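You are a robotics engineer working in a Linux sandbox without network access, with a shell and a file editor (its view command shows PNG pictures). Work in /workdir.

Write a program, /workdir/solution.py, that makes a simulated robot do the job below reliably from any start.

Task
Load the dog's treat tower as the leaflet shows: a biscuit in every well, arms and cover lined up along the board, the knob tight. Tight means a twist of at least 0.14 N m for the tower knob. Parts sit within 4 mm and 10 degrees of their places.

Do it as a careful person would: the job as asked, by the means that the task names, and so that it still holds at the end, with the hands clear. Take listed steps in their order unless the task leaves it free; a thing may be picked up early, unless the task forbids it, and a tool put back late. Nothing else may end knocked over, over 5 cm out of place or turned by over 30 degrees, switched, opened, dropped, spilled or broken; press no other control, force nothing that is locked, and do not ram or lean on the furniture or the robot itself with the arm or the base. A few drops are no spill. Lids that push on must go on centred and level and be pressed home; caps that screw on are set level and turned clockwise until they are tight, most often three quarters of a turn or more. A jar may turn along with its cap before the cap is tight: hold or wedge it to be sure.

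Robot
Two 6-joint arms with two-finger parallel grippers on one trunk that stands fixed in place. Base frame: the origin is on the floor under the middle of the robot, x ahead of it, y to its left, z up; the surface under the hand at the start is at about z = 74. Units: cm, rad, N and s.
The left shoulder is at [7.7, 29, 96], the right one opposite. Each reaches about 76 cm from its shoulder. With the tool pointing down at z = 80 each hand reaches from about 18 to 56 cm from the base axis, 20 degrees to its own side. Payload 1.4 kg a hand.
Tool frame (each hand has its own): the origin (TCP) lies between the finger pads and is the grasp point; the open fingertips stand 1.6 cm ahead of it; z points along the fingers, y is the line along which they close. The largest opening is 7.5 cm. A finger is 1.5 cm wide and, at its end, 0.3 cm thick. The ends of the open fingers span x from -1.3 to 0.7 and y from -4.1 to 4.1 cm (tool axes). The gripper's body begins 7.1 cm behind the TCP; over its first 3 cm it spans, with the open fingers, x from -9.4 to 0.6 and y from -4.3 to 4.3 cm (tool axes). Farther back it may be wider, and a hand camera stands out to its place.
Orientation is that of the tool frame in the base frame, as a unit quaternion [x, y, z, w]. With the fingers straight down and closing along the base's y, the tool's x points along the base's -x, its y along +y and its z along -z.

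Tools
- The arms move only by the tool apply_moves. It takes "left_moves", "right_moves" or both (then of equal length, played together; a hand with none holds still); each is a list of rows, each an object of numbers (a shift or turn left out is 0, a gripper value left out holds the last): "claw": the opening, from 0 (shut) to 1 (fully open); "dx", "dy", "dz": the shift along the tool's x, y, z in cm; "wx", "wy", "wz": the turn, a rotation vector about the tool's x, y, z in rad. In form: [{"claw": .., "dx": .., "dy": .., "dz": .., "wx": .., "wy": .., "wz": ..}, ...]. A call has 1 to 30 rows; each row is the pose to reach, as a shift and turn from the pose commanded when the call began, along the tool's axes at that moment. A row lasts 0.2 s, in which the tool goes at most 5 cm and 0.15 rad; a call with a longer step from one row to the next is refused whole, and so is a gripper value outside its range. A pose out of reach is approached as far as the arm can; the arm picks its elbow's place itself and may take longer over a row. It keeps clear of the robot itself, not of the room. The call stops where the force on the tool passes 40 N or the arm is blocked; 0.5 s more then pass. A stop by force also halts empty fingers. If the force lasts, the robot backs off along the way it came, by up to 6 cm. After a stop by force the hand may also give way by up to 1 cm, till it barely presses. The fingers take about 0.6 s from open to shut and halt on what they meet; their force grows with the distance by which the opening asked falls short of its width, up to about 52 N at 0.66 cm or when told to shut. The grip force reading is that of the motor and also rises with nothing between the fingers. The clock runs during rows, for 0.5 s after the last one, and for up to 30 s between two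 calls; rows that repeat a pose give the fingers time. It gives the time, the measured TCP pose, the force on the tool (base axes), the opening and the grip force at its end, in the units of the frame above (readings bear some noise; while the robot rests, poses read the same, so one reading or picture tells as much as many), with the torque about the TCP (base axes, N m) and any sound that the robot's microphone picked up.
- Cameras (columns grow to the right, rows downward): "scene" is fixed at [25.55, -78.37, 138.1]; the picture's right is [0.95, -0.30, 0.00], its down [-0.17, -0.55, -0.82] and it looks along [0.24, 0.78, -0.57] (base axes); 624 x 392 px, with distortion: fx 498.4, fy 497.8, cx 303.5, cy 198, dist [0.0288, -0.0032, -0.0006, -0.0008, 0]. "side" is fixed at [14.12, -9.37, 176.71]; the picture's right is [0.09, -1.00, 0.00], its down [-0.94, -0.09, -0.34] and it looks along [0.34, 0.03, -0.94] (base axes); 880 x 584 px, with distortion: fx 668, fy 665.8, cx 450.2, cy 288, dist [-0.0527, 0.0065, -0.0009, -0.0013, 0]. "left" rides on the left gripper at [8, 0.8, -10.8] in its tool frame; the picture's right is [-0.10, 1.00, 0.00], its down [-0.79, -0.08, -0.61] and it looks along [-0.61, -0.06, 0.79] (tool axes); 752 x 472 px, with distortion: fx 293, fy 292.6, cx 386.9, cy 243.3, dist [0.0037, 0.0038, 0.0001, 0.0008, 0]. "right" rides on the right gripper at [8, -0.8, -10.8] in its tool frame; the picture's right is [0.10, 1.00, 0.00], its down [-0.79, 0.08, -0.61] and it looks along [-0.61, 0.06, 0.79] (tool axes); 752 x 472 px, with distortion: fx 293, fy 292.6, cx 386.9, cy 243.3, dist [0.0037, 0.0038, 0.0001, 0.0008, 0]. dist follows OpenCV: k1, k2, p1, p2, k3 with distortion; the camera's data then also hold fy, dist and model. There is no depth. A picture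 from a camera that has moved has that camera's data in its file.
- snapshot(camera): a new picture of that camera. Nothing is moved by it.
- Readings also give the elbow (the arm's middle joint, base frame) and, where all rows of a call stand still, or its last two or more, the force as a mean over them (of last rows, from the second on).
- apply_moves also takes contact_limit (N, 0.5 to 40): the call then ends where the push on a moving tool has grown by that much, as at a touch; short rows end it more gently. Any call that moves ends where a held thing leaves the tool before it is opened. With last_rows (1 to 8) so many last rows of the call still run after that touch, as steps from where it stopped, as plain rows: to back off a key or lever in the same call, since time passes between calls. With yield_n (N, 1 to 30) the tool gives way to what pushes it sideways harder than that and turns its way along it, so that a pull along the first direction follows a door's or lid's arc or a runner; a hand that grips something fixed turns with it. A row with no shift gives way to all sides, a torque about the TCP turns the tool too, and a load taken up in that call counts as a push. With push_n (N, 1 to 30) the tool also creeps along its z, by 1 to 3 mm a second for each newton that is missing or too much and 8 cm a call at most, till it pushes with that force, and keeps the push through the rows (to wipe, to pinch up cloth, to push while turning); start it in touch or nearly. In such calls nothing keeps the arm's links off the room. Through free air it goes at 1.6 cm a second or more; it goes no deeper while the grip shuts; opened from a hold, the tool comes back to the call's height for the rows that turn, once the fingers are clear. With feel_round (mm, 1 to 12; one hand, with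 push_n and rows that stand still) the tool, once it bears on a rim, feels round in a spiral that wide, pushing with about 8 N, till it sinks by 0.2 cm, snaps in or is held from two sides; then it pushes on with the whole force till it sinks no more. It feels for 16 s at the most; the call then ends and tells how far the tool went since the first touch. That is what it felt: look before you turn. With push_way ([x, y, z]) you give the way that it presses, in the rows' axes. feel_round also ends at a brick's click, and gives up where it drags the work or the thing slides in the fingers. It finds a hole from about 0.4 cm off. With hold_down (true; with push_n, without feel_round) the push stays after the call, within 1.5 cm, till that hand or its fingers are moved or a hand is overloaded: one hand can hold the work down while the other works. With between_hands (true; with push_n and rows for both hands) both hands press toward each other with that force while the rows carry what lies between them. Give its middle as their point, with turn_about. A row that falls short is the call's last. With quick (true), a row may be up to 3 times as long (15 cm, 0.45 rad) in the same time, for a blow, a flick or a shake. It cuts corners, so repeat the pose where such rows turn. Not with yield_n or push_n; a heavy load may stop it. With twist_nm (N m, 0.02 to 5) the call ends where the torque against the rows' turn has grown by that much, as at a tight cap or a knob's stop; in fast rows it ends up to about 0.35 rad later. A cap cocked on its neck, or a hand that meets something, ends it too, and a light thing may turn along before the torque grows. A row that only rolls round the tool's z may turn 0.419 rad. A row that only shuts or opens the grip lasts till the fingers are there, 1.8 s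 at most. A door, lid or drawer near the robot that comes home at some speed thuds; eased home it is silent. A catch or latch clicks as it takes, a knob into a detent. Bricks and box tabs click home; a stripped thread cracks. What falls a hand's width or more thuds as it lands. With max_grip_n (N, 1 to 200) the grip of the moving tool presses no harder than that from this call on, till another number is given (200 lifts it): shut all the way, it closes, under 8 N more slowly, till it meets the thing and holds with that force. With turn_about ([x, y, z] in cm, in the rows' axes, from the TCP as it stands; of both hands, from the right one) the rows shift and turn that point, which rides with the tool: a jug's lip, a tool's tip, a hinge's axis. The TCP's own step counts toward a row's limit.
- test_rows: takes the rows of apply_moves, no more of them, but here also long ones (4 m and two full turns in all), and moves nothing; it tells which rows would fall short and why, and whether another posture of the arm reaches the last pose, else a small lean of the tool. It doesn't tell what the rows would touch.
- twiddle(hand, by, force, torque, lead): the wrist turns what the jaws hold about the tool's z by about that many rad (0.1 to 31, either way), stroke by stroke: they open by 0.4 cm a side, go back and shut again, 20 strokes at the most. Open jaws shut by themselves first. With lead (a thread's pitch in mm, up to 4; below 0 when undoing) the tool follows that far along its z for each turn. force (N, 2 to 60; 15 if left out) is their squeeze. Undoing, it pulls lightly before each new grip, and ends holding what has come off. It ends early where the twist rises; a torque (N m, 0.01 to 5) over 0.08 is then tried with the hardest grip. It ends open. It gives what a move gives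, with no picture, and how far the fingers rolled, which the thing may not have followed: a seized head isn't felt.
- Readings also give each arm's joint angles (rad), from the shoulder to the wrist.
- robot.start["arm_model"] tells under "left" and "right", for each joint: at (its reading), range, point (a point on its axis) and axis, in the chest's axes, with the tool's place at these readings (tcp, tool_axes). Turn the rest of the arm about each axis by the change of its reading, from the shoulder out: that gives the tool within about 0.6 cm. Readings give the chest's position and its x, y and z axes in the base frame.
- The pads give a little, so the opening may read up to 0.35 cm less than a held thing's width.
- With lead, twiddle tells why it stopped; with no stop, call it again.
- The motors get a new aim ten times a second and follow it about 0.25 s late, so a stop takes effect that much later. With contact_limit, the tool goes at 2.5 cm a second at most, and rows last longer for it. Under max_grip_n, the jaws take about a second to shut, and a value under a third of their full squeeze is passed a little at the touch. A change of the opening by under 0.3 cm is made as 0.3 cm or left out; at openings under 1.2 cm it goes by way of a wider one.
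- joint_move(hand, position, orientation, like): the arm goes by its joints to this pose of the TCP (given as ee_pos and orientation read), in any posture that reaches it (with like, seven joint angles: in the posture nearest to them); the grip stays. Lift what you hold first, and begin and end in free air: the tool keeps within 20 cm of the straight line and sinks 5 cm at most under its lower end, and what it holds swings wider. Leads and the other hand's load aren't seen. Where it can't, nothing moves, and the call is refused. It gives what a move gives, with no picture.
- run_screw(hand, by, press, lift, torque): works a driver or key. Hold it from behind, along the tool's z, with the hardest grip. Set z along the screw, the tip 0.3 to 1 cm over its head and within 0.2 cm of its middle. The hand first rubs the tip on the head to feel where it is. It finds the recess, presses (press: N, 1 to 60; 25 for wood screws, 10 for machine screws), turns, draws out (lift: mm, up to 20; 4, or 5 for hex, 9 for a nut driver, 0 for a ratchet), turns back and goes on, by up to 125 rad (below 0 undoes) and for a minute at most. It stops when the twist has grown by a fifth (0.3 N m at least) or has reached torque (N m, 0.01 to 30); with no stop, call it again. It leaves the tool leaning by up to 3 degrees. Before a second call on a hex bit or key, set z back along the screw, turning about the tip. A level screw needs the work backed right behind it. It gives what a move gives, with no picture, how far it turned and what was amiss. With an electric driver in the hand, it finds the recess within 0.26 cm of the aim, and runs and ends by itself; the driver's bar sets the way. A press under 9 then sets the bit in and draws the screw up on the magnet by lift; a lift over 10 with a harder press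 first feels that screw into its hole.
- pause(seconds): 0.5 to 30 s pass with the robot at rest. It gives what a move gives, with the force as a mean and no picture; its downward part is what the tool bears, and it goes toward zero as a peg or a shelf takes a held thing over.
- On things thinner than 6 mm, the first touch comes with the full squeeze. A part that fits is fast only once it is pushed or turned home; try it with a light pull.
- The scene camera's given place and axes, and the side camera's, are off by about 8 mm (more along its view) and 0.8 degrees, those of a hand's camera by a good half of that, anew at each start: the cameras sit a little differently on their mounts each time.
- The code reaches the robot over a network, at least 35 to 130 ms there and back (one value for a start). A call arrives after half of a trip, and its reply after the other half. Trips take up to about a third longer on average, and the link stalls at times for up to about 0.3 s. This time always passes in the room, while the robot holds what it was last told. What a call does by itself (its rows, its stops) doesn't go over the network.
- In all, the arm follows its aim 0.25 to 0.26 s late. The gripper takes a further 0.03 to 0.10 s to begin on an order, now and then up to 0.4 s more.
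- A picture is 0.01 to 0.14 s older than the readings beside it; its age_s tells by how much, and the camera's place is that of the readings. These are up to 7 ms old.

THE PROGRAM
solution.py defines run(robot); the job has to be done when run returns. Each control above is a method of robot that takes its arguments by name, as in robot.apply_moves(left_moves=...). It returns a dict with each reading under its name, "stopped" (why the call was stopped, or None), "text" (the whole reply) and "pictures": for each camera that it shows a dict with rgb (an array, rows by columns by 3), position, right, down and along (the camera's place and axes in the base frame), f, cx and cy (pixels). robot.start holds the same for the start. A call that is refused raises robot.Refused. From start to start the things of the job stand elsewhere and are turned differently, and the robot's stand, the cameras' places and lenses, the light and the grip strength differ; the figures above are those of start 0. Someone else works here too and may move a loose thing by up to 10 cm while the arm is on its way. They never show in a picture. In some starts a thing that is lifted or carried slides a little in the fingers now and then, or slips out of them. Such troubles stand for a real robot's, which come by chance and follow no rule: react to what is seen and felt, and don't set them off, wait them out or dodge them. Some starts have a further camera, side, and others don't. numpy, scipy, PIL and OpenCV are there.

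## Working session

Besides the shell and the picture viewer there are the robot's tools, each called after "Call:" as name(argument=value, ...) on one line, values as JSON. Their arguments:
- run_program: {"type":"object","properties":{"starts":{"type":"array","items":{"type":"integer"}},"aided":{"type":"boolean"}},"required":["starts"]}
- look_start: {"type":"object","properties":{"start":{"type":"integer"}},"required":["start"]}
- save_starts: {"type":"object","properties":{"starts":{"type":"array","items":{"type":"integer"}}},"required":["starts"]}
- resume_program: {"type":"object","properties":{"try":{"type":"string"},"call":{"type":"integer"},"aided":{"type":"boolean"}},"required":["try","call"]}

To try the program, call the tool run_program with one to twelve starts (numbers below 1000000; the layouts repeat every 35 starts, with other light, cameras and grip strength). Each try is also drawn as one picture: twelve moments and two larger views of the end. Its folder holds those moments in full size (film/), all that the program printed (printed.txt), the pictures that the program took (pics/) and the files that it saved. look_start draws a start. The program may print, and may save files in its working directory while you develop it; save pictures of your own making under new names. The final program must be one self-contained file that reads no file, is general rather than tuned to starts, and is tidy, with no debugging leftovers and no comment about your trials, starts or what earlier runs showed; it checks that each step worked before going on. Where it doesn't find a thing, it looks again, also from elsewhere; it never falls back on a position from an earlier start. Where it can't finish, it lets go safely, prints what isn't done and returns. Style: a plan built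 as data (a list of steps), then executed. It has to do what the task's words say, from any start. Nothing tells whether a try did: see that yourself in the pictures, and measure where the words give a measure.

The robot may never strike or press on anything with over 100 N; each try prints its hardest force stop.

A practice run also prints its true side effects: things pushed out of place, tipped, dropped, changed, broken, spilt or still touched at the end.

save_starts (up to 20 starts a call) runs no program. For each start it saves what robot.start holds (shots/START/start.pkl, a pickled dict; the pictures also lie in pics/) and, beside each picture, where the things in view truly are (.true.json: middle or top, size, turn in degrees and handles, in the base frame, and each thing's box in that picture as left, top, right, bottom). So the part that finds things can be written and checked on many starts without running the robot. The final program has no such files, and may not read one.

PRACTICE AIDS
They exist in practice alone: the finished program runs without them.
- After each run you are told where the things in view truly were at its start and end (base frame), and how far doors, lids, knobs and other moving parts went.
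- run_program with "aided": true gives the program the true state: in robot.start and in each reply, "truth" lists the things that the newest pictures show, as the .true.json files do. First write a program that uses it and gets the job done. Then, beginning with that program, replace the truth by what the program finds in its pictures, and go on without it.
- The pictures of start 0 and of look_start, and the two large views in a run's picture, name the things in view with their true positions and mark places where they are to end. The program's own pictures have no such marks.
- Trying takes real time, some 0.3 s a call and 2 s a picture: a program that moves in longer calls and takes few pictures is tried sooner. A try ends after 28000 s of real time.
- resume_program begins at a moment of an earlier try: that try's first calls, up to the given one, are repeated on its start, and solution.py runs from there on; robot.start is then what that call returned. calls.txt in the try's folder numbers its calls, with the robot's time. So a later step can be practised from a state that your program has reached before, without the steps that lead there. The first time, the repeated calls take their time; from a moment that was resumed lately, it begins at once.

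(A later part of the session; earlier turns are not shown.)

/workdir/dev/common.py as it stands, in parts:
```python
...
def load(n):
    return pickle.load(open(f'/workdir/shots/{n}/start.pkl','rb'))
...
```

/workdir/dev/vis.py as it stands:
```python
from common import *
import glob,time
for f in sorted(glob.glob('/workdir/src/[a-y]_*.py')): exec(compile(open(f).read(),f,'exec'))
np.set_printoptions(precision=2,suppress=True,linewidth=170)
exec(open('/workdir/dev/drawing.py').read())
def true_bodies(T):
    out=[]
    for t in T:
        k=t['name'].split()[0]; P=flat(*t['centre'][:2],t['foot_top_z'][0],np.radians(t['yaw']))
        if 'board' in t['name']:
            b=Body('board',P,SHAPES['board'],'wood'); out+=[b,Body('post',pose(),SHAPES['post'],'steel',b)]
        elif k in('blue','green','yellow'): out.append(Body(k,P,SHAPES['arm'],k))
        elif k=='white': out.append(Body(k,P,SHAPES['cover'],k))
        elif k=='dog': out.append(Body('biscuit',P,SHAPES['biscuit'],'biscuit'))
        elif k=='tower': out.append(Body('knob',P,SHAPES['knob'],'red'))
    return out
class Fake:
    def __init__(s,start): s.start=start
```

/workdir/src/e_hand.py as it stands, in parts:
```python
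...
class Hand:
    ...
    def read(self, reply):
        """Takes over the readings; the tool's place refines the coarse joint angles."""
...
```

```bash
cd /workdir && cat > dev/t81.py <<'E'
# true board pose and biscuit places at the looks in a range
import pickle,glob,sys,numpy as np,re
d='/workdir/runs/'+sys.argv[1]; a,b=map(int,sys.argv[2:4])
for n in range(a,b+1):
    tr=pickle.load(open(d+'/looks/%03d.pkl'%n,'rb'))[4]
    print(n,*[(x['centre'][:2],x['yaw'],x['tilt']) for x in tr if 'board' in x['name']],'|',*[x['centre'] for x in tr if x['name'].startswith('dog')])
E
python dev/t81.py 066_start34 101 111; awk '/STEP set_knob/,/STEP tighten/' runs/066_start34/log.txt | cut -c1-230 | tail -22
```

```text
101 ([56.9, 5.5], -81.0, 0) | [55.9, 11.9, 83.4] [56.0, 12.2, 78.5] [58.1, -1.1, 80.9] [58.0, -1.4, 83.4] [55.8, 12.2, 80.9] [57.8, -1.3, 78.5]
102 ([56.9, 5.5], -81.0, 0) | [55.9, 11.9, 83.4] [56.0, 12.2, 78.5] [58.1, -1.1, 80.9] [58.0, -1.4, 83.4] [55.8, 12.2, 80.9] [57.8, -1.3, 78.5]
103 ([56.9, 5.5], -81.0, 0) | [55.9, 11.9, 83.4] [56.0, 12.2, 78.5] [58.1, -1.1, 80.9] [58.0, -1.4, 83.4] [55.8, 12.2, 80.9] [57.8, -1.3, 78.5]
104 ([56.9, 5.5], -81.0, 0) | [55.9, 11.9, 83.4] [56.0, 12.2, 78.5] [58.1, -1.2, 80.9] [58.0, -1.4, 83.4] [55.8, 12.2, 80.9] [57.8, -1.3, 78.5]
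105 ([56.9, 5.5], -81.0, 0) | [55.9, 11.9, 83.4] [56.0, 12.2, 78.5] [58.1, -1.2, 80.9] [58.0, -1.4, 83.4] [55.8, 12.2, 80.9] [57.8, -1.3, 78.5]
106 ([56.9, 5.4], -81.0, 0) | [55.8, 11.9, 83.4] [56.0, 12.1, 78.6] [57.9, -1.3, 81.0] [57.9, -1.5, 83.5] [55.7, 12.2, 81.0] [57.8, -1.4, 78.6]
107 ([56.9, 5.4], -81.0, 0) | [55.8, 11.9, 83.4] [56.0, 12.1, 78.5] [57.8, -1.4, 80.9] [57.8, -1.5, 83.4] [55.7, 12.2, 80.9] [57.8, -1.4, 78.5]
108 ([56.9, 5.4], -81.0, 0) | [55.8, 11.9, 83.4] [56.0, 12.1, 78.5] [57.8, -1.4, 80.9] [57.8, -1.5, 83.4] [55.7, 12.2, 80.9] [57.8, -1.4, 78.5]
109 ([56.9, 5.4], -81.0, 0) | [55.5, 11.8, 83.4] [55.8, 12.1, 78.5] [57.6, -1.4, 80.9] [57.6, -1.5, 83.4] [55.5, 12.1, 80.9] [57.5, -1.5, 78.5]
110 ([56.9, 5.4], -81.0, 0) | [55.5, 11.8, 83.4] [55.8, 12.1, 78.5] [57.6, -1.4, 80.9] [57.6, -1.5, 83.4] [55.5, 12.1, 80.9] [57.5, -1.5, 78.5]
111 ([56.9, 5.4], -81.0, 0) | [55.5, 11.8, 83.4] [55.8, 12.1, 78.5] [57.6, -1.4, 80.9] [57.6, -1.5, 83.4] [55.5, 12.1, 80.9] [57.5, -1.5, 78.5]
 442   767   SITS knob 0.0 [-0.09 -0.   -0.12] [-0.4, 1.2, 2.2]
 444   768  look 97 l d[-0.  0. -0. -0.  0.  0.] board 0.83/45 knob 0.79/41 est[ 0.16  0.02 13.98] true[ 0.   0.  13.8] yaw 10.3/-49 tilt 2.3/0 0.1s
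 444   768   SITS NOT knob 0.0 [-0.12 -0.01 -0.09] [0.3, 0.8, 1.7]
 454   780  look 98 l d[-0.   0.  -0.2 -0.1  0.3 -0. ] board 0.83/45 knob 0.90/31 est[ 0.2   0.04 14.01] true[ 0.   0.  13.9] yaw 11.5/-48 tilt 2.6/0 0.1s
 462   790  look 99 l d[ 0.   0.  -0.   0.4 -0.2 -0. ] board 0.86/59 knob 0.78/29 est[ 0.11 -0.01 14.14] true[-0.1   0.02 14.  ] yaw 9.7/-50 tilt 1.8/0 0.1s
 467   796  look 100 l d[-0.1 -0.1 -0.  -0.2 -0.  -0. ] board 0.89/59 knob 0.83/26 est[-0.36  0.09 14.67] true[-0.49  0.08 14.6 ] yaw 10.9/-49 tilt 1.1/2 0.1s
 469   798  look 101 l d[-0.  -0.   0.  -0.2  0.1  0. ] board 0.90/57 knob 0.80/24 est[-0.17  0.05 14.67] true[-0.41 -0.04 14.5 ] yaw 11.5/-48 tilt 1.6/2 0.1s
 471   804  look 102 l d[ 0.   0.1  0.2 -0.1 -0.1  0. ] board 0.88/55 knob 0.85/22 est[-0.24  0.1  14.23] true[-0.4   0.06 14.1 ] yaw 11.4/-48 tilt 1.2/2 0.1s
 471   804   SITS NOT knob 0.0 [ 0.23 -0.12  0.15] [0.3, 0.7, 2.0]
 478   814  look 103 l d[-0.   0.  -0.2  0.3  0.1  0. ] board 0.95/69 knob 0.82/19 est[ 0.05  0.05 14.24] true[-0.1   0.02 14.1 ] yaw 9.6/-50 tilt 1.7/4 0.1s
 480   821  look 104 l d[ 0.1  0.1  0.2 -0.1 -0.1  0. ] board 0.86/70 knob 0.95/18 est[ 0.12 -0.01 13.98] true[ 0.   0.  13.8] yaw 10.4/-50 tilt 2.2/0 0.1s
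 480   821   SITS knob 0.0 [-0.07  0.04 -0.1 ] [-2.5, 2.3, 3.7]
 482   823  look 105 l d[-0.  -0.1 -0.1  0.   0.  -0. ] board 0.85/70 knob 0.84/30 est[ 0.16 -0.01 14.02] true[ 0.   0.  13.8] yaw 10.3/-50 tilt 3.5/0 0.1s
 482   823   SITS NOT knob 0.0 [-0.09  0.04 -0.06] [1.1, -0.6, 0.6]
 491   834  look 106 l d[-0.1 -0.  -0.1  0.2 -0.1 -0. ] board 0.96/71 knob 0.57/31 est[-0.03  0.16 14.25] true[-0.02 -0.1  14.  ] yaw 10.4/-51 tilt 1.4/3 0.1s
 498   843  look 107 l d[ 0.1  0.   0.1 -0.   0.2  0. ] board 0.95/71 knob 0.65/30 est[-0.3  -0.16 14.06] true[-0.21 -0.07 14.1 ] yaw 10.0/-51 tilt 0.8/1 0.1s
 505   851  look 108 l d[-0.  -0.  -0.1 -0.1  0.2  0. ] board 0.95/72 knob 0.62/29 est[-0.16  0.   14.43] true[ 0.03  0.2  14.5 ] yaw 11.0/-50 tilt 0.3/1 0.1s
 507   858  look 109 l d[ 0.   0.1  0.2 -0.  -0.6  0. ] board 0.95/72 knob 0.61/28 est[-0.18 -0.07 13.7 ] true[ 0.   0.  13.8] yaw 11.0/-50 tilt 0.7/0 0.1s
 507   858   SITS knob 0.0 [ 0.19  0.06 -0.38] [-3.1, 2.6, 2.0]
 509   860  look 110 l d[-0.   0.  -0.1  0.   0.2 -0. ] board 0.94/73 knob 0.65/42 est[-0.03 -0.04 13.78] true[ 0.   0.  13.8] yaw 11.3/-49 tilt 1.3/0 0.1s
 509   860   SITS knob 0.0 [ 0.02  0.05 -0.29] [1.3, -0.7, 0.8]
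 511   863 STEP tighten
```

```bash
cd /workdir && python dev/t81.py 066_start24 124 153 | cut -c1-170;  awk '/STEP tighten/,/END/' runs/066_start24/log.txt | grep stroke | cut -c1-150 | head -5
```

```text
124 ([61.9, 5.6], 92.0, 0) | [62.0, -1.2, 78.5] [61.9, 12.3, 78.5] [62.3, -1.1, 80.9] [62.3, -1.1, 83.4] [61.4, 12.4, 80.9] [61.6, 12.6, 83.4]
125 ([61.9, 5.6], 92.0, 0) | [62.0, -1.2, 78.5] [61.9, 12.3, 78.5] [62.3, -1.1, 80.9] [62.3, -1.1, 83.4] [61.5, 12.4, 80.9] [61.6, 12.6, 83.4]
126 ([61.9, 5.6], 92.0, 0) | [62.0, -1.2, 78.5] [62.0, 12.3, 78.5] [62.3, -1.1, 80.9] [62.3, -1.1, 83.4] [61.5, 12.4, 80.9] [61.6, 12.6, 83.4]
127 ([61.9, 5.6], 92.0, 0) | [62.0, -1.2, 78.5] [62.0, 12.3, 78.5] [62.3, -1.1, 80.9] [62.3, -1.0, 83.4] [61.5, 12.4, 80.9] [61.6, 12.6, 83.4]
128 ([61.9, 5.6], 92.0, 0) | [62.1, -1.2, 78.5] [62.0, 12.3, 78.5] [62.4, -1.1, 80.9] [62.4, -1.0, 83.4] [61.5, 12.4, 80.9] [61.6, 12.6, 83.4]
129 ([61.9, 5.6], 92.0, 0) | [62.1, -1.2, 78.5] [62.0, 12.3, 78.5] [62.4, -1.1, 80.9] [62.4, -1.0, 83.4] [61.5, 12.4, 80.9] [61.6, 12.6, 83.4]
130 ([61.9, 5.6], 92.0, 0) | [62.1, -1.2, 78.5] [62.0, 12.3, 78.5] [62.4, -1.1, 80.9] [62.4, -1.0, 83.4] [61.6, 12.4, 80.9] [61.6, 12.6, 83.4]
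131 ([61.9, 5.6], 92.0, 0) | [62.1, -1.2, 78.5] [62.0, 12.3, 78.5] [62.4, -1.1, 80.9] [62.4, -1.0, 83.4] [61.6, 12.4, 80.9] [61.6, 12.6, 83.4]
132 ([61.9, 5.6], 92.0, 0) | [62.1, -1.2, 78.5] [62.0, 12.3, 78.5] [62.4, -1.1, 81.0] [62.4, -1.0, 83.4] [61.6, 12.4, 80.9] [61.6, 12.6, 83.4]
133 ([61.9, 5.6], 92.0, 0) | [62.1, -1.2, 78.5] [62.0, 12.3, 78.5] [62.4, -1.1, 80.9] [62.4, -1.0, 83.4] [61.6, 12.4, 80.9] [61.6, 12.6, 83.4]
134 ([61.9, 5.6], 92.0, 0) | [62.1, -1.2, 78.5] [62.0, 12.3, 78.5] [62.4, -1.1, 80.9] [62.4, -1.0, 83.4] [61.6, 12.4, 80.9] [61.6, 12.6, 83.4]
135 ([61.9, 5.6], 92.0, 0) | [62.2, -1.2, 78.5] [62.1, 12.3, 78.5] [62.5, -1.1, 80.9] [62.5, -1.0, 83.4] [61.6, 12.4, 80.9] [61.6, 12.6, 83.4]
136 ([61.9, 5.6], 92.0, 0) | [62.1, -1.2, 78.5] [62.0, 12.3, 78.5] [62.5, -1.1, 80.9] [62.5, -1.0, 83.4] [61.6, 12.4, 80.9] [61.6, 12.6, 83.4]
137 ([61.9, 5.6], 92.0, 0) | [62.2, -1.2, 78.5] [62.1, 12.3, 78.5] [62.5, -1.1, 80.9] [62.5, -1.0, 83.4] [61.6, 12.4, 80.9] [61.6, 12.6, 83.4]
138 ([61.9, 5.6], 92.0, 0) | [62.2, -1.2, 78.5] [62.1, 12.3, 78.5] [62.5, -1.1, 80.9] [62.5, -1.0, 83.4] [61.6, 12.4, 80.9] [61.6, 12.6, 83.4]
139 ([61.9, 5.7], 92.0, 0) | [62.1, -1.2, 78.5] [62.0, 12.3, 78.5] [62.5, -1.1, 80.9] [62.5, -1.0, 83.4] [61.6, 12.5, 80.9] [61.6, 12.6, 83.4]
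140 ([61.9, 5.7], 92.0, 0) | [62.1, -1.2, 78.5] [62.0, 12.3, 78.5] [62.4, -1.1, 80.9] [62.5, -1.0, 83.4] [61.6, 12.5, 80.9] [61.6, 12.6, 83.4]
141 ([61.9, 5.7], 92.0, 0) | [62.2, -1.2, 78.5] [62.1, 12.3, 78.5] [62.5, -1.1, 80.9] [62.6, -1.0, 83.4] [61.6, 12.5, 80.9] [61.6, 12.6, 83.4]
142 ([61.9, 5.7], 92.0, 0) | [62.2, -1.1, 78.5] [62.1, 12.3, 78.5] [62.5, -1.1, 80.9] [62.6, -1.0, 83.4] [61.7, 12.5, 80.9] [61.6, 12.6, 83.4]
143 ([61.9, 5.7], 92.0, 0) | [62.2, -1.1, 78.5] [62.1, 12.3, 78.5] [62.5, -1.1, 80.9] [62.6, -1.0, 83.4] [61.7, 12.5, 80.9] [61.6, 12.6, 83.4]
144 ([61.9, 5.7], 92.0, 0) | [62.2, -1.1, 78.5] [62.1, 12.3, 78.5] [62.5, -1.1, 80.9] [62.6, -1.0, 83.4] [61.7, 12.5, 80.9] [61.6, 12.6, 83.4]
145 ([61.9, 5.7], 92.0, 0) | [62.2, -1.1, 78.5] [62.1, 12.3, 78.5] [62.5, -1.1, 80.9] [62.6, -1.0, 83.4] [61.7, 12.5, 80.9] [61.6, 12.6, 83.4]
146 ([61.9, 5.7], 92.0, 0) | [62.2, -1.1, 78.5] [62.1, 12.3, 78.5] [62.5, -1.1, 80.9] [62.6, -1.0, 83.4] [61.7, 12.5, 80.9] [61.6, 12.6, 83.4]
147 ([61.9, 5.7], 92.0, 0) | [62.2, -1.1, 78.5] [62.1, 12.3, 78.5] [62.5, -1.1, 80.9] [62.6, -1.0, 83.4] [61.7, 12.5, 80.9] [61.6, 12.6, 83.4]
148 ([61.9, 5.7], 92.0, 0) | [62.2, -1.1, 78.5] [62.0, 12.3, 78.5] [62.5, -1.1, 80.9] [62.6, -1.0, 83.4] [61.6, 12.5, 80.9] [61.4, 12.6, 83.4]
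149 ([61.9, 5.7], 92.0, 0) | [62.1, -1.1, 78.5] [62.1, 12.3, 78.5] [62.4, -1.1, 80.9] [62.3, -1.0, 83.4] [61.7, 12.5, 80.9] [61.9, 12.7, 83.4]
150 ([61.9, 5.7], 92.0, 0) | [62.1, -1.1, 78.5] [62.1, 12.3, 78.5] [62.4, -1.1, 80.9] [62.3, -1.0, 83.4] [61.7, 12.5, 80.9] [61.9, 12.7, 83.4]
151 ([61.9, 5.7], 92.0, 0) | [62.1, -1.1, 78.5] [62.1, 12.3, 78.5] [62.4, -1.1, 80.9] [62.3, -1.0, 83.4] [61.7, 12.5, 80.9] [61.9, 12.7, 83.4]
152 ([61.8, 5.7], 91.0, 0) | [62.0, -1.1, 78.5] [62.1, 12.3, 78.5] [62.3, -1.1, 80.9] [62.1, -1.0, 83.4] [61.7, 12.5, 80.9] [61.9, 12.7, 83.4]
 570   990  stroke l [55. 90.] left 0.86 M 0.00 0.05 0.06
 582  1012  stroke l [55. 90.] left 0.83 M 0.01 0.05 0.07
 593  1033  stroke l [55. 90.] left 0.81 M -0.03 0.03 0.05
 605  1055  stroke l [55. 90.] left 0.77 M -0.04 0.05 0.07
 617  1077  stroke l [55. 90.] left 0.73 M 0.00 0.04 0.06Traceback (most recent call last):
  File "/workdir/dev/t81.py", line 5, in <module>
    tr=pickle.load(open(d+'/looks/%03d.pkl'%n,'rb'))[4]
                   ~~~~^^^^^^^^^^^^^^^^^^^^^^^^^^^^
FileNotFoundError: [Errno 2] No such file or directory: '/workdir/runs/066_start24/looks/153.pkl'
```

```bash
cd /workdir && cat > dev/t82.py <<'E'
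# each biscuit's offset in its well (arm frame) after release, before the knob, before tightening, at the end
import pickle,glob,sys,numpy as np,re
np.set_printoptions(precision=2,suppress=True,linewidth=170)
ALL=[]
for d in sum([sorted(glob.glob('/workdir/runs/%s*'%r)) for r in sys.argv[1:]],[]):
    hist={}; steps={};cur=''
    for l in open(d+'/log.txt'):
        if 'STEP' in l: cur=l.split('STEP')[1].strip()
        m=re.search(r' look (\d+) ',l)
        if m: steps[int(m.group(1))]=cur
    for f in sorted(glob.glob(d+'/looks/*.pkl')):
        n=int(f[-7:-4]); tr=pickle.load(open(f,'rb'))[4]; b=[x for x in tr if 'board' in x['name']]
        if not b: continue
        b=b[0]
        for x in tr:
            if x['name'].startswith('dog') and min(abs(x['centre'][2]-z) for z in(78.5,80.9,83.4))<0.15:
                lv=round((x['centre'][2]-78.5)/2.4); arm=[y for y in tr if y['name'].startswith(('blue','yellow','green')[lv])]
                if not arm: continue
                arm=arm[0]; dy=(arm['yaw']-b['yaw']+90)%180-90; a=np.radians(b['yaw']+dy); R=np.array([[np.cos(a),np.sin(a)],[-np.sin(a),np.cos(a)]])
                if np.hypot(*(np.array(arm['centre'][:2])-b['centre'][:2]))>0.5 or abs(arm['centre'][2]-x['centre'][2])>0.5: continue
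                p=R@(np.array(x['centre'][:2])-arm['centre'][:2]); k=(lv,int(np.sign(p[0]))); e=p-(6.8*k[1],0)
                if np.hypot(*e)<1: hist.setdefault(k,[]).append((steps.get(n,''),e*np.sign(b['yaw'])))
    rows=[]
    for k,h in sorted(hist.items()):
        first=lambda s:next((e for t,e in h if t.startswith(s)),h[-1][1])
        rows.append([h[0][1],first('set_knob'),first('tighten'),h[-1][1]])
    if not rows: continue
    rows=np.array(rows); ALL+=list(rows); print(d[-11:],*[np.hypot(*rows[:,i].T) for i in range(4)])
ALL=np.array(ALL); r=np.linalg.norm(ALL,axis=2)
print('rms',np.sqrt((r**2).mean(0)),'>0.4',(r>0.4).sum(0),'of',len(r)); print('mean',ALL.mean(0).ravel(),'step rms',np.sqrt((np.diff(ALL,axis=1)**2).mean(0)).ravel(), 'first',ALL[:,0].std(0))
E
python dev/t82.py 066 058
```

```text
066_start10 [0.14 0.   0.1  0.11 0.18 0.13] [0.1  0.1  0.11 0.2  0.16 0.12] [0.14 0.1  0.18 0.2  0.06 0.06] [0.24 0.1  0.17 0.21 0.18 0.02]
066_start19 [0.18 0.21 0.15 0.19 0.05 0.05] [0.11 0.25 0.25 0.05 0.05 0.05] [0.11 0.11 0.22 0.07 0.07 0.14] [0.15 0.19 0.16 0.11 0.11 0.08]
066_start23 [0.14 0.14 0.22 0.38 0.11 0.26] [0.13 0.24 0.15 0.24 0.21 0.12] [0.13 0.16 0.12 0.24 0.18 0.15] [0.06 0.24 0.24 0.31 0.11 0.17]
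066_start24 [0.1  0.27 0.3  0.32 0.14 0.12] [0.02 0.15 0.38 0.28 0.26 0.12] [0.02 0.15 0.39 0.3  0.11 0.26] [0.08 0.46 0.38 0.02 0.32 0.22]
066_start25 [0.2  0.1  0.18 0.05 0.04 0.17] [0.22 0.14 0.1  0.04 0.14 0.1 ] [0.22 0.14 0.1  0.04 0.1  0.14] [0.21 0.02 0.1  0.08 0.   0.14]
066_start27 [0.22 0.07 0.06 0.15 0.09 0.2 ] [0.26 0.06 0.06 0.06 0.09 0.2 ] [0.26 0.09 0.15 0.06 0.09 0.15] [0.19 0.11 0.06 0.06 0.11 0.06]
/066_start3 [0.13 0.44 0.13 0.08 0.07 0.14] [0.12 0.42 0.15 0.1  0.11 0.13] [0.16 0.33 0.1  0.15 0.16 0.34] [0.16 0.33 0.1  0.23 0.16 0.34]
066_start31 [0.03 0.26 0.16 0.16 0.12 0.17] [0.06 0.26 0.26 0.13 0.12 0.17] [0.06 0.26 0.06 0.06 0.12 0.03] [0.06 0.26 0.08 0.06 0.2  0.13]
066_start33 [0.06 0.14 0.07 0.1  0.26 0.07] [0.08 0.13 0.09 0.03 0.2  0.07] [0.08 0.13 0.09 0.03 0.2  0.07] [0.03 0.13 0.15 0.03 0.17 0.07]
066_start34 [0.1  0.1  0.09 0.18 0.2  0.11] [0.08 0.06 0.11 0.13 0.23 0.19] [0.16 0.38 0.34 0.37 0.37 0.52] [0.16 0.3  0.34 0.37 0.39 0.41]
/066_start6 [0.22 0.32 0.1  0.06 0.05 0.14] [0.21 0.37 0.18 0.02 0.08 0.18] [0.21 0.37 0.18 0.1  0.08 0.13] [0.21 0.37 0.13 0.02 0.08 0.21]
/066_start8 [0.07 0.11 0.17 0.14 0.1  0.1 ] [0.07 0.03 0.23 0.09 0.22 0.21] [0.07 0.03 0.13 0.09 0.13 0.21] [0.11 0.12 0.13 0.03 0.19 0.2 ]
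058_start10 [0.   0.14] [0.08 0.16] [0.08 0.16] [0.08 0.16]
058_start13 [0.14 0.19 0.25 0.03 0.23 0.16] [0.11 0.13 0.22 0.03 0.22 0.28] [0.11 0.13 0.31 0.24 0.43 0.02] [0.11 0.22 0.31 0.22 0.32 0.09]
058_start14 [0.21 0.14 0.28 0.09 0.18 0.06] [0.14 0.14 0.29 0.1  0.18 0.06] [0.14 0.12 0.39 0.06 0.14 0.13] [0.08 0.22 0.39 0.1  0.2  0.14]
058_start24 [0.05] [0.05] [0.05] [0.05]
058_start26 [0.19 0.07 0.05 0.1  0.16 0.03] [0.12 0.05 0.05 0.05 0.1  0.17] [0.12 0.05 0.17 0.05 0.19 0.15] [0.12 0.05 0.17 0.05 0.19 0.15]
058_start28 [0.11 0.13 0.12 0.2  0.24 0.27] [0.03 0.16 0.04 0.16 0.15 0.27] [0.03 0.23 0.04 0.16 0.15 0.27] [0.03 0.14 0.1  0.07 0.14 0.27]
058_start29 [0.19 0.14 0.14 0.11 0.06 0.14] [0.11 0.08 0.06 0.05 0.08 0.12] [0.11 0.08 0.05 0.11 0.08 0.03] [0.07 0.03 0.19 0.07 0.12 0.11]
/058_start3 [0.2  0.32 0.05 0.27 0.22] [0.13 0.22 0.1  0.15 0.22] [0.13 0.22 0.1  0.15 0.22] [0.13 0.22 0.1  0.15 0.22]
058_start30 [0.19 0.05 0.12 0.15 0.12 0.19] [0.13 0.15 0.12 0.19 0.12 0.26] [0.13 0.12 0.12 0.19 0.12 0.22] [0.13 0.12 0.12 0.12 0.18 0.16]
058_start32 [0.22 0.14 0.19 0.14 0.08 0.08] [0.2  0.21 0.35 0.06 0.12 0.02] [0.2  0.21 0.35 0.06 0.12 0.02] [0.19 0.12 0.26 0.05 0.26 0.19]
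/058_start7 [0.03 0.2  0.17 0.08 0.28 0.15] [0.07 0.16 0.23 0.08 0.34 0.06] [0.24 0.37 0.26 0.16 0.34 0.16] [0.19 0.21 0.23 0.25 0.41 0.21]
/058_start9 [0.1  0.34 0.05 0.1  0.22 0.06] [0.08 0.33 0.18 0.03 0.29 0.03] [0.08 0.23 0.08 0.11 0.19 0.11] [0.08 0.33 0.08 0.11 0.19 0.09]
rms [0.17 0.17 0.19 0.19] >0.4 [1 1 2 3] of 134
mean [-0.02  0.02 -0.01  0.02 -0.01  0.03 -0.02  0.02] step rms [0.06 0.08 0.06 0.11 0.06 0.08] first [0.11 0.12]
```

```bash
cd /workdir && cat > dev/t83.py <<'E'
# biscuit: true offset from the well at the last look in the hand, and after release
import pickle,glob,sys,numpy as np,re
np.set_printoptions(precision=2,suppress=True,linewidth=170)
ALL=[]
for d in sum([sorted(glob.glob('/workdir/runs/%s*'%r)) for r in sys.argv[1:]],[]):
    prev=None
    for f in sorted(glob.glob(d+'/looks/*.pkl')):
        n=int(f[-7:-4]); st,side,wanted,pic,tr=pickle.load(open(f,'rb'))
        held=[i for i in range(6,12) if st['things'][i][2] is not None and st['things'][i][2]<0]
        if prev and not held and st['things'][prev[0]][2] in (1,2,3):
            lv=st['things'][prev[0]][2]-1
            arm=[y for y in prev[1] if y['name'].startswith(('blue','yellow','green')[lv])][0]; a=np.radians(arm['yaw']); u=np.array([np.cos(a),np.sin(a)])
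            c=[x for x in prev[1] if x['name'].startswith('dog') and x['centre'][2]>arm['centre'][2]+1]
            if c:
                c=c[0]; p=np.array(c['centre'][:2]); w=np.array(arm['centre'][:2])+6.8*u*np.sign((p-arm['centre'][:2])@u)
                q=min([x for x in tr if x['name'].startswith('dog') and abs(x['centre'][2]-arm['centre'][2])<0.5],key=lambda x:np.hypot(*(np.array(x['centre'][:2])-w)),default=None)
                if q:
                    al=np.array(prev[2]['along'][:2]); r=np.array(prev[2]['right'][:2]); r/=np.linalg.norm(r); R=np.array([[r[1],-r[0]],r])
                    e0,e1=R@(p-w),R@(np.array(q['centre'][:2])-w); ALL.append(np.r_[e0,e1-e0,e1])
                    if np.hypot(*e1)>0.26: print(d[-11:],n,side,e0,e1,'z %.1f'%(c['centre'][2]-arm['centre'][2]-1.2-0.72),'tilt',c['tilt'])
        prev=(held[0],tr,pic) if held else None
ALL=np.array(ALL); print(len(ALL),'mean',ALL.mean(0),'std',ALL.std(0))
E
python dev/t83.py 066 058
cat > dev/t84.py <<'E'
# knob seating verdicts against the truth
import glob,sys,re,numpy as np
for d in sum([sorted(glob.glob('/workdir/runs/%s*'%r)) for r in sys.argv[1:]],[]):
    L=open(d+'/log.txt').read().split('\n'); out=[]
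    for a,b in zip(L,L[1:]):
        if 'SITS' in b and 'knob' in b:
            m=re.search(r'knob ([\d.]+)/(\d+) est\[(.*?)\] true\[(.*?)\].*tilt (\S+)',a); t=np.array(m.group(4).split(),float); e=np.array(m.group(3).split(),float)
            ok=t[2]<13.85 and np.hypot(*t[:2])<0.15
            print(d[-8:],'T' if ok else '-','no ' if 'NOT' in b else 'yes',m.group(1),m.group(2),e,t,m.group(5),'   <<<' if ok==('NOT' in b) else '')
E
python dev/t84.py 066 058
```

```text
066_start23 46 right [-0.37 -0.06] [-0.37 -0.06] z 0.1 tilt 1
066_start24 20 left [0.27 0.03] [0.27 0.03] z 0.2 tilt 1
066_start24 62 right [ 0.07 -0.07] [ 0.21 -0.21] z -0.1 tilt 0
066_start24 69 left [-0.26  0.18] [-0.26  0.18] z 0.2 tilt 0
/066_start3 24 right [-0.43  0.06] [-0.43  0.06] z 0.3 tilt 1
/066_start6 19 left [ 0.05 -0.13] [ 0.31 -0.03] z 0.2 tilt 0
058_start14 43 left [0.   0.09] [0.13 0.24] z -0.1 tilt 1
058_start28 73 right [-0.27  0.01] [-0.27  0.01] z -0.2 tilt 0
/058_start3 26 right [-0.32 -0.04] [-0.32 -0.04] z 0.4 tilt 1
/058_start3 51 right [-0.23 -0.14] [-0.23 -0.14] z 0.2 tilt 1
/058_start7 73 left [0.01 0.08] [ 0.28 -0.01] z -0.0 tilt 1
/058_start9 21 right [-0.32 -0.1 ] [-0.32 -0.1 ] z 0.3 tilt 1
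134 mean [-0.03 -0.    0.01 -0.   -0.02 -0.  ] std [0.13 0.08 0.04 0.03 0.14 0.09]
_start10 - no  0.92 30 [-1.000e-02 -2.000e-02  1.405e+01] [-0.  -0.1 13.9] 2.9/4 
_start10 T yes 0.88 31 [ 0.12  0.07 13.99] [ 0.   0.  13.8] 1.2/0 
_start10 - yes 0.80 43 [ 0.15  0.08 14.01] [ 0.   0.  13.9] 1.4/0    <<<
_start19 - no  0.83 30 [-0.1  -0.44 13.99] [ 0.1  -0.43 14.1 ] 1.4/4 
_start19 T yes 0.84 30 [-0.11 -0.06 13.82] [ 0.   0.  13.8] 1.0/0 
_start19 T no  0.78 39 [-0.24 -0.05 13.73] [ 0.   0.  13.8] 2.4/0    <<<
_start19 - no  0.87 30 [ 0.51 -0.27 14.05] [ 0.66 -0.25 14.1 ] 1.7/1 
_start19 - yes 0.87 30 [-0.12 -0.04 13.83] [ 0.   0.  13.9] 0.9/0    <<<
_start19 - yes 0.82 38 [-0.15 -0.06 13.8 ] [ 0.   0.  13.9] 1.4/0    <<<
_start23 T yes 0.91 30 [ 0.03  0.15 14.  ] [ 0.   0.  13.8] 1.5/0 
_start23 - yes 0.81 41 [ 0.    0.19 14.02] [ 0.   0.  13.9] 2.0/0    <<<
_start24 T yes 0.93 32 [ 1.000e-02 -3.000e-02  1.393e+01] [ 0.1 -0.  13.8] 0.2/0 
_start24 T yes 0.89 40 [ 2.000e-02 -1.000e-02  1.394e+01] [ 0.  -0.  13.8] 0.2/0 
_start25 T yes 0.89 30 [ 0.03  0.06 13.96] [ 0.   0.  13.8] 1.1/0 
_start25 T yes 0.83 39 [ 0.02  0.06 13.96] [ 0.   0.  13.8] 1.1/0 
_start27 - yes 0.94 30 [-0.04  0.05 13.91] [ 0.  -0.  13.9] 0.2/0    <<<
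_start27 T yes 0.87 39 [-0.05  0.03 13.9 ] [ 0.  -0.  13.8] 0.6/0 
6_start3 T yes 0.85 38 [ 0.08  0.13 14.03] [ 0.   0.  13.8] 1.2/0 
6_start3 T yes 0.74 45 [ 0.07  0.09 14.01] [ 0.   0.  13.8] 0.9/0 
_start31 - no  0.91 32 [-0.37  0.05 14.29] [-0.6  -0.12 14.1 ] 1.6/1 
_start31 - no  0.90 32 [-0.47 -0.05 14.28] [-0.69 -0.16 14.1 ] 0.2/3 
_start31 T no  0.90 32 [ 0.27  0.19 14.09] [ 0.   0.  13.8] 2.4/0    <<<
_start31 T yes 0.61 30 [-0.07 -0.16 13.82] [ 0.  -0.  13.8] 0.1/0 
_start31 T yes 0.66 38 [-0.04 -0.1  13.86] [ 0.  -0.  13.8] 0.7/0 
_start33 T yes 0.91 30 [ 0.04  0.03 13.89] [ 0.   0.  13.8] 0.2/0 
_start33 - yes 0.87 41 [-0.    0.03 13.9 ] [ 0.   0.  13.9] 0.9/0    <<<
_start34 T yes 0.86 30 [1.200e-01 1.000e-02 1.395e+01] [ 0.   0.  13.8] 1.8/0 
_start34 T no  0.79 41 [ 0.16  0.02 13.98] [ 0.   0.  13.8] 2.3/0    <<<
_start34 - no  0.85 22 [-0.24  0.1  14.23] [-0.4   0.06 14.1 ] 1.2/2 
_start34 T yes 0.95 18 [ 1.200e-01 -1.000e-02  1.398e+01] [ 0.   0.  13.8] 2.2/0 
_start34 T no  0.84 30 [ 1.600e-01 -1.000e-02  1.402e+01] [ 0.   0.  13.8] 3.5/0    <<<
_start34 T yes 0.61 28 [-0.18 -0.07 13.7 ] [ 0.   0.  13.8] 0.7/0 
_start34 T yes 0.65 42 [-0.03 -0.04 13.78] [ 0.   0.  13.8] 1.3/0 
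6_start6 - no  0.85 32 [ 0.   -0.07 14.02] [-0.  -0.1 13.9] 2.4/3 
6_start6 T yes 0.89 32 [ 1.000e-01 -1.000e-02  1.396e+01] [ 0.   0.  13.8] 1.2/0 
6_start6 T yes 0.80 43 [1.000e-01 1.000e-02 1.398e+01] [ 0.   0.  13.8] 1.8/0 
6_start8 T yes 0.91 29 [ 1.000e-02 -6.000e-02  1.386e+01] [ 0.   0.  13.8] 1.0/0 
6_start8 T yes 0.74 38 [-0.07  0.05 13.92] [ 0.   0.  13.8] 0.7/0 
_start13 - no  0.93 29 [-0.08 -0.09 14.02] [-0.02 -0.1  13.9 ] 3.9/4 
_start13 - no  0.93 29 [-0.06 -0.06 14.  ] [-0.02 -0.1  13.9 ] 3.8/4 
_start13 T yes 0.90 29 [-0.05 -0.03 13.91] [ 0.   0.  13.8] 0.7/0 
_start13 T yes 0.84 40 [-0.    0.03 13.94] [ 0.   0.  13.8] 0.5/0 
_start14 T yes 0.89 32 [-0.04  0.06 13.94] [ 0.   0.  13.8] 0.2/0 
_start14 T yes 0.86 42 [-4.000e-02  1.000e-02  1.392e+01] [ 0.   0.  13.8] 0.3/0 
_start26 T yes 0.92 30 [-1.000e-02 -9.000e-02  1.392e+01] [ 0.   0.  13.8] 0.2/0 
_start26 T yes 0.84 42 [-1.00e-02 -1.30e-01  1.39e+01] [ 0.   0.  13.8] 0.3/0 
_start28 T yes 0.88 30 [-0.06 -0.02 13.88] [-0.   0.  13.8] 0.6/0 
_start28 T yes 0.91 40 [-0.08 -0.03 13.87] [-0.   0.  13.8] 0.5/0 
_start29 T no  0.74 33 [-1.30e-01  1.00e-02  1.39e+01] [ 0.   0.  13.8] 2.4/0    <<<
_start29 T yes 0.78 32 [-1.000e-01 -1.000e-02  1.394e+01] [ 0.   0.  13.8] 1.9/0 
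_start29 - yes 0.75 41 [-0.03 -0.   13.92] [ 0.   0.  13.9] 2.0/0    <<<
_start30 - no  0.90 31 [-0.   -0.6  14.11] [ 0.12 -0.43 14.1 ] 3.2/4 
_start30 T yes 0.87 31 [-0.07 -0.12 13.86] [ 0.   0.  13.8] 0.8/0 
_start30 - yes 0.78 41 [-0.1  -0.14 13.84] [ 0.   0.  13.9] 1.2/0    <<<
_start32 T yes 0.89 30 [-0.06 -0.05 13.87] [ 0.   0.  13.8] 0.4/0 
_start32 T yes 0.81 40 [-0.03 -0.06 13.87] [ 0.   0.  13.8] 0.4/0 
8_start7 T yes 0.92 31 [-1.000e-02 -2.000e-02  1.392e+01] [ 0.   0.  13.8] 0.3/0 
8_start7 T yes 0.88 41 [ 0.06  0.03 13.96] [ 0.   0.  13.8] 1.2/0 
8_start9 T yes 0.85 32 [-0.11 -0.08 13.81] [-0.   0.  13.8] 0.8/0 
8_start9 T yes 0.78 41 [-0.16 -0.08 13.81] [-0.   0.  13.8] 1.1/0 
```

```bash
cd /workdir && for p in 066_start23:46 066_start24:20 066_start24:69 066_start3:24 058_start28:73 058_start3:26 058_start9:21; do r=${p%:*}; n=${p#*:}; echo $r; grep -E " look ($((n-4))|$((n-3))|$((n-2))|$((n-1))|$n) " runs/$r/log.txt | cut -c12-200; done
```

```text
066_start23
 look 42 r d[-0.2 -0.  -0.2 -0.5  0.4 -0.1] board 0.67/216 yello 0.78/134 yaw 2.7/0 biscu 0.83/19 est[ 6.5   0.9  12.23] true[ 6.49  0.61 12.2 ] yaw -68.1/8 tilt 1.1/1 0.1s
 look 43 r d[-0.   0.1 -0.  -0.1 -0.4 -0.1] board 0.74/31 biscu 0.73/19 est[ 6.9   0.35 10.4 ] true[ 6.9   0.12 10.4 ] yaw -68.1/9 tilt 0.6/0 0.1s
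 look 44 r d[-0.   0.1  0.   0.1 -0.1 -0. ] board 0.84/35 biscu 0.88/19 est[6.96 0.07 8.87] true[6.8  0.12 8.9 ] yaw -68.4/9 tilt 0.2/0 0.1s
 look 45 r d[-0.  -0.  -0.  -0.1  0.  -0. ] board 0.85/36 biscu 0.90/19 est[6.71 0.22 8.75] true[6.6  0.32 8.8 ] yaw -68.7/9 tilt 0.5/1 0.1s
 look 46 r d[ 0.1  0.  -0.1 -0.   0.4  0.1] board 0.71/24 biscu 0.90/14 est[6.71 0.32 6.89] true[6.6  0.32 7.  ] yaw -67.6/9 tilt 0.0/0 0.1s
066_start24
 look 16 l d[ 0.2  0.2 -0.4  0.1  0.9 -0. ] board 0.75/87 blue  0.77/121 yaw -2.4/-3 biscu 0.36/19 est[ 6.97 -0.26  9.79] true[ 6.89 -0.34  9.8 ] yaw 37.5/17 tilt 1.2/1 0.3s
 look 17 l d[-0.   0.1  0.1  0.1 -0.2  0. ] board 0.71/88 biscu 0.78/19 est[ 6.87 -0.32  8.13] true[ 6.79 -0.34  8.1 ] yaw 37.6/17 tilt 0.8/1 0.1s
 look 18 l d[-0.2  0.   0.1  0.   0.   0.2] board 0.70/90 biscu 0.66/19 est[ 6.79 -0.04  6.57] true[ 6.7  -0.23  6.5 ] yaw 38.3/18 tilt 0.2/0 0.1s
 look 19 l d[ 0.  0. -0.  0. -0. -0.] board 0.72/89 biscu 0.70/19 est[ 6.76 -0.29  6.6 ] true[ 6.59 -0.53  6.5 ] yaw 38.6/18 tilt 0.5/1 0.1s
 look 20 l d[ 0.3 -0.1 -0.2 -0.1  0.2 -0.1] board 0.70/244 biscu 0.86/16 est[ 6.72 -0.39  4.64] true[ 6.59 -0.53  4.5 ] yaw 37.8/18 tilt 0.0/0 0.1s
066_start24
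 look 65 l d[ 0.1  0.1 -0.3  0.1  0.3 -0. ] board 0.79/24 yello 0.76/149 yaw -1.2/-2 biscu 0.78/18 est[ 7.15 -0.43 12.25] true[ 6.9  -0.04 12.3 ] yaw -71.7/48 tilt 0.5/1 0.1s
 look 66 l d[-0.2 -0.1  0.2  0.2 -0.1  0.1] board 0.70/255 biscu 0.78/19 est[ 6.46  0.74 10.53] true[ 6.42  0.58 10.5 ] yaw -69.1/49 tilt 0.1/1 0.1s
 look 67 l d[ 0.  -0.1 -0.1 -0.1  0.1 -0. ] board 0.70/246 biscu 0.76/19 est[ 6.73 -0.06 10.14] true[ 6.6  -0.03 10.1 ] yaw -69.4/49 tilt 0.4/0 0.1s
 look 68 l d[-0.1  0.1  0.1 -0.  -0.3 -0. ] board 0.75/32 biscu 0.87/19 est[6.82 0.15 8.88] true[6.81 0.16 8.9 ] yaw -69.4/50 tilt 0.2/0 0.1s
 look 69 l d[ 0.3 -0.1 -0.2 -0.1  0.2 -0.1] board 0.80/22 biscu 0.92/13 est[ 6.84 -0.04  6.91] true[6.81 0.16 7.  ] yaw -71.7/50 tilt 0.0/0 0.1s
066_start3
 look 20 r d[ 0.   0.1 -0.1  0.1 -0.2  0.4] biscu 0.86/26 0.1s
 look 21 r d[-0.  -0.1 -0.2 -0.   0.3 -0. ] board 0.93/79 blue  0.76/92 yaw -0.8/-1 biscu 0.88/18 est[-7.  -0.1 10.4] true[-7.3  -0.07 10.5 ] yaw -0.7/-14 tilt 0.3/0 0.1s
 look 22 r d[-0.   0.1 -0.   0.   0.1 -0. ] board 0.83/85 biscu 0.89/18 est[-6.62  0.14  7.85] true[-7.02  0.08  8.  ] yaw -0.8/-14 tilt 0.2/0 0.1s
 look 23 r d[-0.  -0.   0.  -0.3  0.1 -0. ] board 0.69/186 biscu 0.88/18 est[-6.92  0.18  6.5 ] true[-7.24  0.15  6.6 ] yaw 0.2/-13 tilt 1.0/1 0.2s
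 look 24 r d[-0.1 -0.  -0.1  0.1 -0.2 -0.1] board 0.94/79 biscu 0.94/13 est[-6.99  0.11  4.46] true[-7.24  0.15  4.5 ] yaw -0.8/-13 tilt 0.0/0 0.1s
058_start28
 look 69 r d[ 0.1 -0.1 -0.1 -0.   0.1  0.2] biscu 0.91/26 0.1s
 look 70 r d[-0.1 -0.2 -0.3 -0.3  0.2  0. ] board 0.79/26 green 0.66/174 yaw -1.3/-1 biscu 0.73/19 est[-6.86  0.54 14.99] true[-6.78  0.49 15.  ] yaw 89.4/-6 tilt 0.4/0 0.1s
 look 71 r d[ 0.1 -0.1  0.  -0.2 -0.1 -0. ] board 0.92/25 biscu 0.75/20 est[-6.93 -0.1  12.65] true[-6.83 -0.01 12.7 ] yaw 88.6/-7 tilt 0.3/0 0.1s
 look 72 r d[-0.   0.  -0.   0.2  0.2  0. ] board 0.92/29 biscu 0.83/17 est[-6.74  0.27 10.93] true[-6.69  0.38 10.9 ] yaw 88.9/-7 tilt 0.6/0 0.1s
 look 73 r d[ 0.  -0.   0.   0.1 -0.1  0. ] board 0.82/24 biscu 0.95/14 est[-6.75  0.28  9.3 ] true[-6.69  0.38  9.4 ] yaw 88.6/-7 tilt 0.0/0 0.1s
058_start3
 look 22 r d[ 0.1  0.2 -0.1  0.  -0.1  0.2] biscu 0.86/26 0.1s
 look 23 r d[-0.1 -0.2 -0.2  0.1  0.2 -0. ] board 0.93/80 blue  0.76/93 yaw -0.8/-1 biscu 0.86/20 est[-7.17 -0.05 10.53] true[-7.4  -0.09 10.6 ] yaw -0.5/-14 tilt 0.4/0 0.1s
 look 24 r d[-0.   0.  -0.  -0.2  0.1 -0.1] board 0.84/85 biscu 0.89/20 est[-6.82  0.06  7.82] true[-7.12  0.06  8.  ] yaw -1.1/-14 tilt 0.7/1 0.1s
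 look 25 r d[-0.   0.   0.1  0.1  0.1  0. ] board 0.74/89 biscu 0.90/20 est[-6.81  0.12  6.57] true[-7.12  0.06  6.7 ] yaw -0.7/-14 tilt 0.7/1 0.1s
 look 26 r d[-0.1 -0.1 -0.   0.1 -0.1 -0.1] board 0.94/80 biscu 0.96/14 est[-6.95  0.07  4.48] true[-7.12  0.06  4.5 ] yaw -0.8/-14 tilt 0.0/0 0.1s
058_start9
 look 17 r d[-0.   0.   0.1 -0.1 -0.1  0.2] biscu 0.59/26 0.1s
 look 18 r d[-0.1 -0.  -0.1  0.1  0.3  0.1] board 0.86/79 blue  0.77/95 yaw -0.1/0 biscu 0.76/20 est[-6.78  0.01 10.45] true[-7.13 -0.02 10.6 ] yaw 0.3/56 tilt 0.3/1 0.2s
 look 19 r d[-0.  -0.1 -0.  -0.3 -0.1 -0.2] board 0.76/86 biscu 0.85/19 est[-6.98 -0.11  7.96] true[-7.32 -0.14  8.1 ] yaw -0.3/56 tilt 0.5/0 0.1s
 look 20 r d[-0.1  0.   0.1  0.2  0.  -0.1] board 0.66/91 biscu 0.86/20 est[-6.84  0.01  6.54] true[-7.12 -0.12  6.6 ] yaw -0.4/55 tilt 0.4/1 0.1s
 look 21 r d[ 0.1 -0.1 -0.   0.1  0.1 -0.1] board 0.87/79 biscu 0.95/14 est[-6.9  -0.07  4.47] true[-7.12 -0.12  4.5 ] yaw 0.1/55 tilt 0.0/0 0.1s
```

```bash
cd /workdir && cat dev/replay.py; cat dev/st.py; cat dev/t43.py
```

```text
from vis import *
import sys,vis
def restore(run,n):
    d='/workdir/runs/'+run
    st,side,wanted,p,tr=pickle.load(open(f'{d}/looks/{n:03d}.pkl','rb'))
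    if os.path.exists(d+'/start.pkl'): start=pickle.load(open(d+'/start.pkl','rb'))
    else: start=load(int(run.split('start')[1]))
    S=Scene(Fake(start))
    for h,dd in zip(S.hands,st['hands']):
        for k,v in dd.items(): setattr(h,k,v)
        h.camera.local=dd['mount']; h.tool.local=twisted(h.modelled(),h.fix)
    for t,(known,local,parent) in zip(S.things,st['things']):
        t.known,t.local=known,local
        t.parent=None if parent is None else S.things[parent] if parent>=0 else S.hands[parent+2].tool
        if parent is not None and parent<0: S.hands[parent+2].held=t
    for t,l in zip(S.things,st.get('laid') or [t.local for t in S.things]): t.laid=l
    hand=S.hands[side=='right']; p=dict(p,rgb=cv2.imdecode(p['rgb'],1),cast=hand.cast); hand.picture=lambda:p
    return S,hand,[S.things[i] for i in wanted],tr
import os
_rf=Scene.refine
def _refine(S,*a,**k): S.edges=_rf(S,*a,**k); return S.edges
Scene.refine=_refine
def relook(run,n):
    S,hand,wanted,tr=restore(run,n)
    try: S.look(hand,*wanted)
    except Trouble as e: print(n,e)
    return S,hand,wanted,tr
if __name__=='__main__':
    ims=[]
    for a in sys.argv[2:]:
        run,n=a.split(':') if ':' in a else (sys.argv[1],a)
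        S,hand,wanted,tr=relook(run,int(n)); print(n,*['%s %.2f/%d'%(w.name,w.support,w.seen) for w in wanted])
        ims.append(draw(View(hand.picture(),hand.camera),[],1)[::-1,::-1] if not S.edges else draw(S.edges[0].view,S.edges,1)[::-1,::-1])
    mont(ims,'a.png',2,1)
from replay import *
import glob
def state(run,call=None):
    d='/workdir/runs/'+run; f=sorted(glob.glob(d+'/state_*.pkl'))[-1] if call is None else d+'/state_%04d.pkl'%call
    st=pickle.load(open(f,'rb'))[0]; S=Scene(Fake(pickle.load(open(d+'/start.pkl','rb'))))
    for h,dd in zip(S.hands,st['hands']):
        for k,v in dd.items(): setattr(h,k,v)
        h.camera.local=dd['mount']; h.forget()
    for t,(known,local,parent) in zip(S.things,st['things']):
        t.known,t.local=known,local
        t.parent=None if parent is None else S.things[parent] if parent>=0 else S.hands[parent+2].tool
        if parent is not None and parent<0: S.hands[parent+2].held=t
    return S
# replay all looks; report troubles and large errors against the truth, relative to the board
from replay import *
import glob,vis
KEY={'board': 'treat', 'blue arm': 'blue', 'yellow arm': 'yellow', 'green arm': 'green', 'cover': 'white', 'knob': 'tower', 'biscuit': 'dog'}
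def err(S,w,tr):
    b=[x for x in tr if 'board' in x['name']]; c=[x for x in tr if x['name'].startswith(KEY[w.name])]
    if not b or not c: return None
    b=b[0]; Bt=flat(*b['centre'][:2],74,np.radians(b['yaw']))
    if abs(wrap(yaw_of(Bt)-yaw_of(S.board.pose)))>1.5: Bt=Bt@flat(0,0,0,np.pi)
    e=carry(Bt@inverse(S.board.pose)@w.pose,(0,0,w.shape.height/2))
    return min((e-x['centre'] for x in c),key=length)
if __name__=='__main__':
  exec(os.environ.get('SET',''),vars(vis)); E={}; U={}; low=[]
  for run in sys.argv[1:]:
    laid=None
    for f in sorted(glob.glob(f'/workdir/runs/{run}/looks/*.pkl')):
        n=int(f[-7:-4]); S,hand,wanted,tr=restore(run,n)
        if not S.board.known: continue
        if hand.held is None: laid=None
        elif laid is None: laid=hand.held.local
        if hand.held: hand.held.laid=laid; hand.squeeze=2
        try: S.look(hand,*wanted)
        except Trouble as e: print(run,n,e); continue
        for w in wanted:
            U.setdefault(w.kind+('H' if w.held else 'P' if w.parent else ''),[]).append(w.support)
            if w.support<0.36: low.append('%s:%d %s %.2f'%(run,n,w.name[:5],w.support))
        if hand.held in wanted and tr and (e:=err(S,hand.held,tr)) is not None:
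            if length(e[:2])>0.35: print('   ',run,n,hand.held.name,e,'%.2f'%hand.held.support)
            else: E.setdefault(hand.held.kind,[]).append(e)
  print(*['%s rms %s'%(k,np.sqrt((np.array(v)**2).mean(0)).round(3).tolist()) for k,v in E.items()])
  print(*['%s %s'%(k,np.percentile(v,[0,10,50])) for k,v in sorted(U.items())]); print(low)
```

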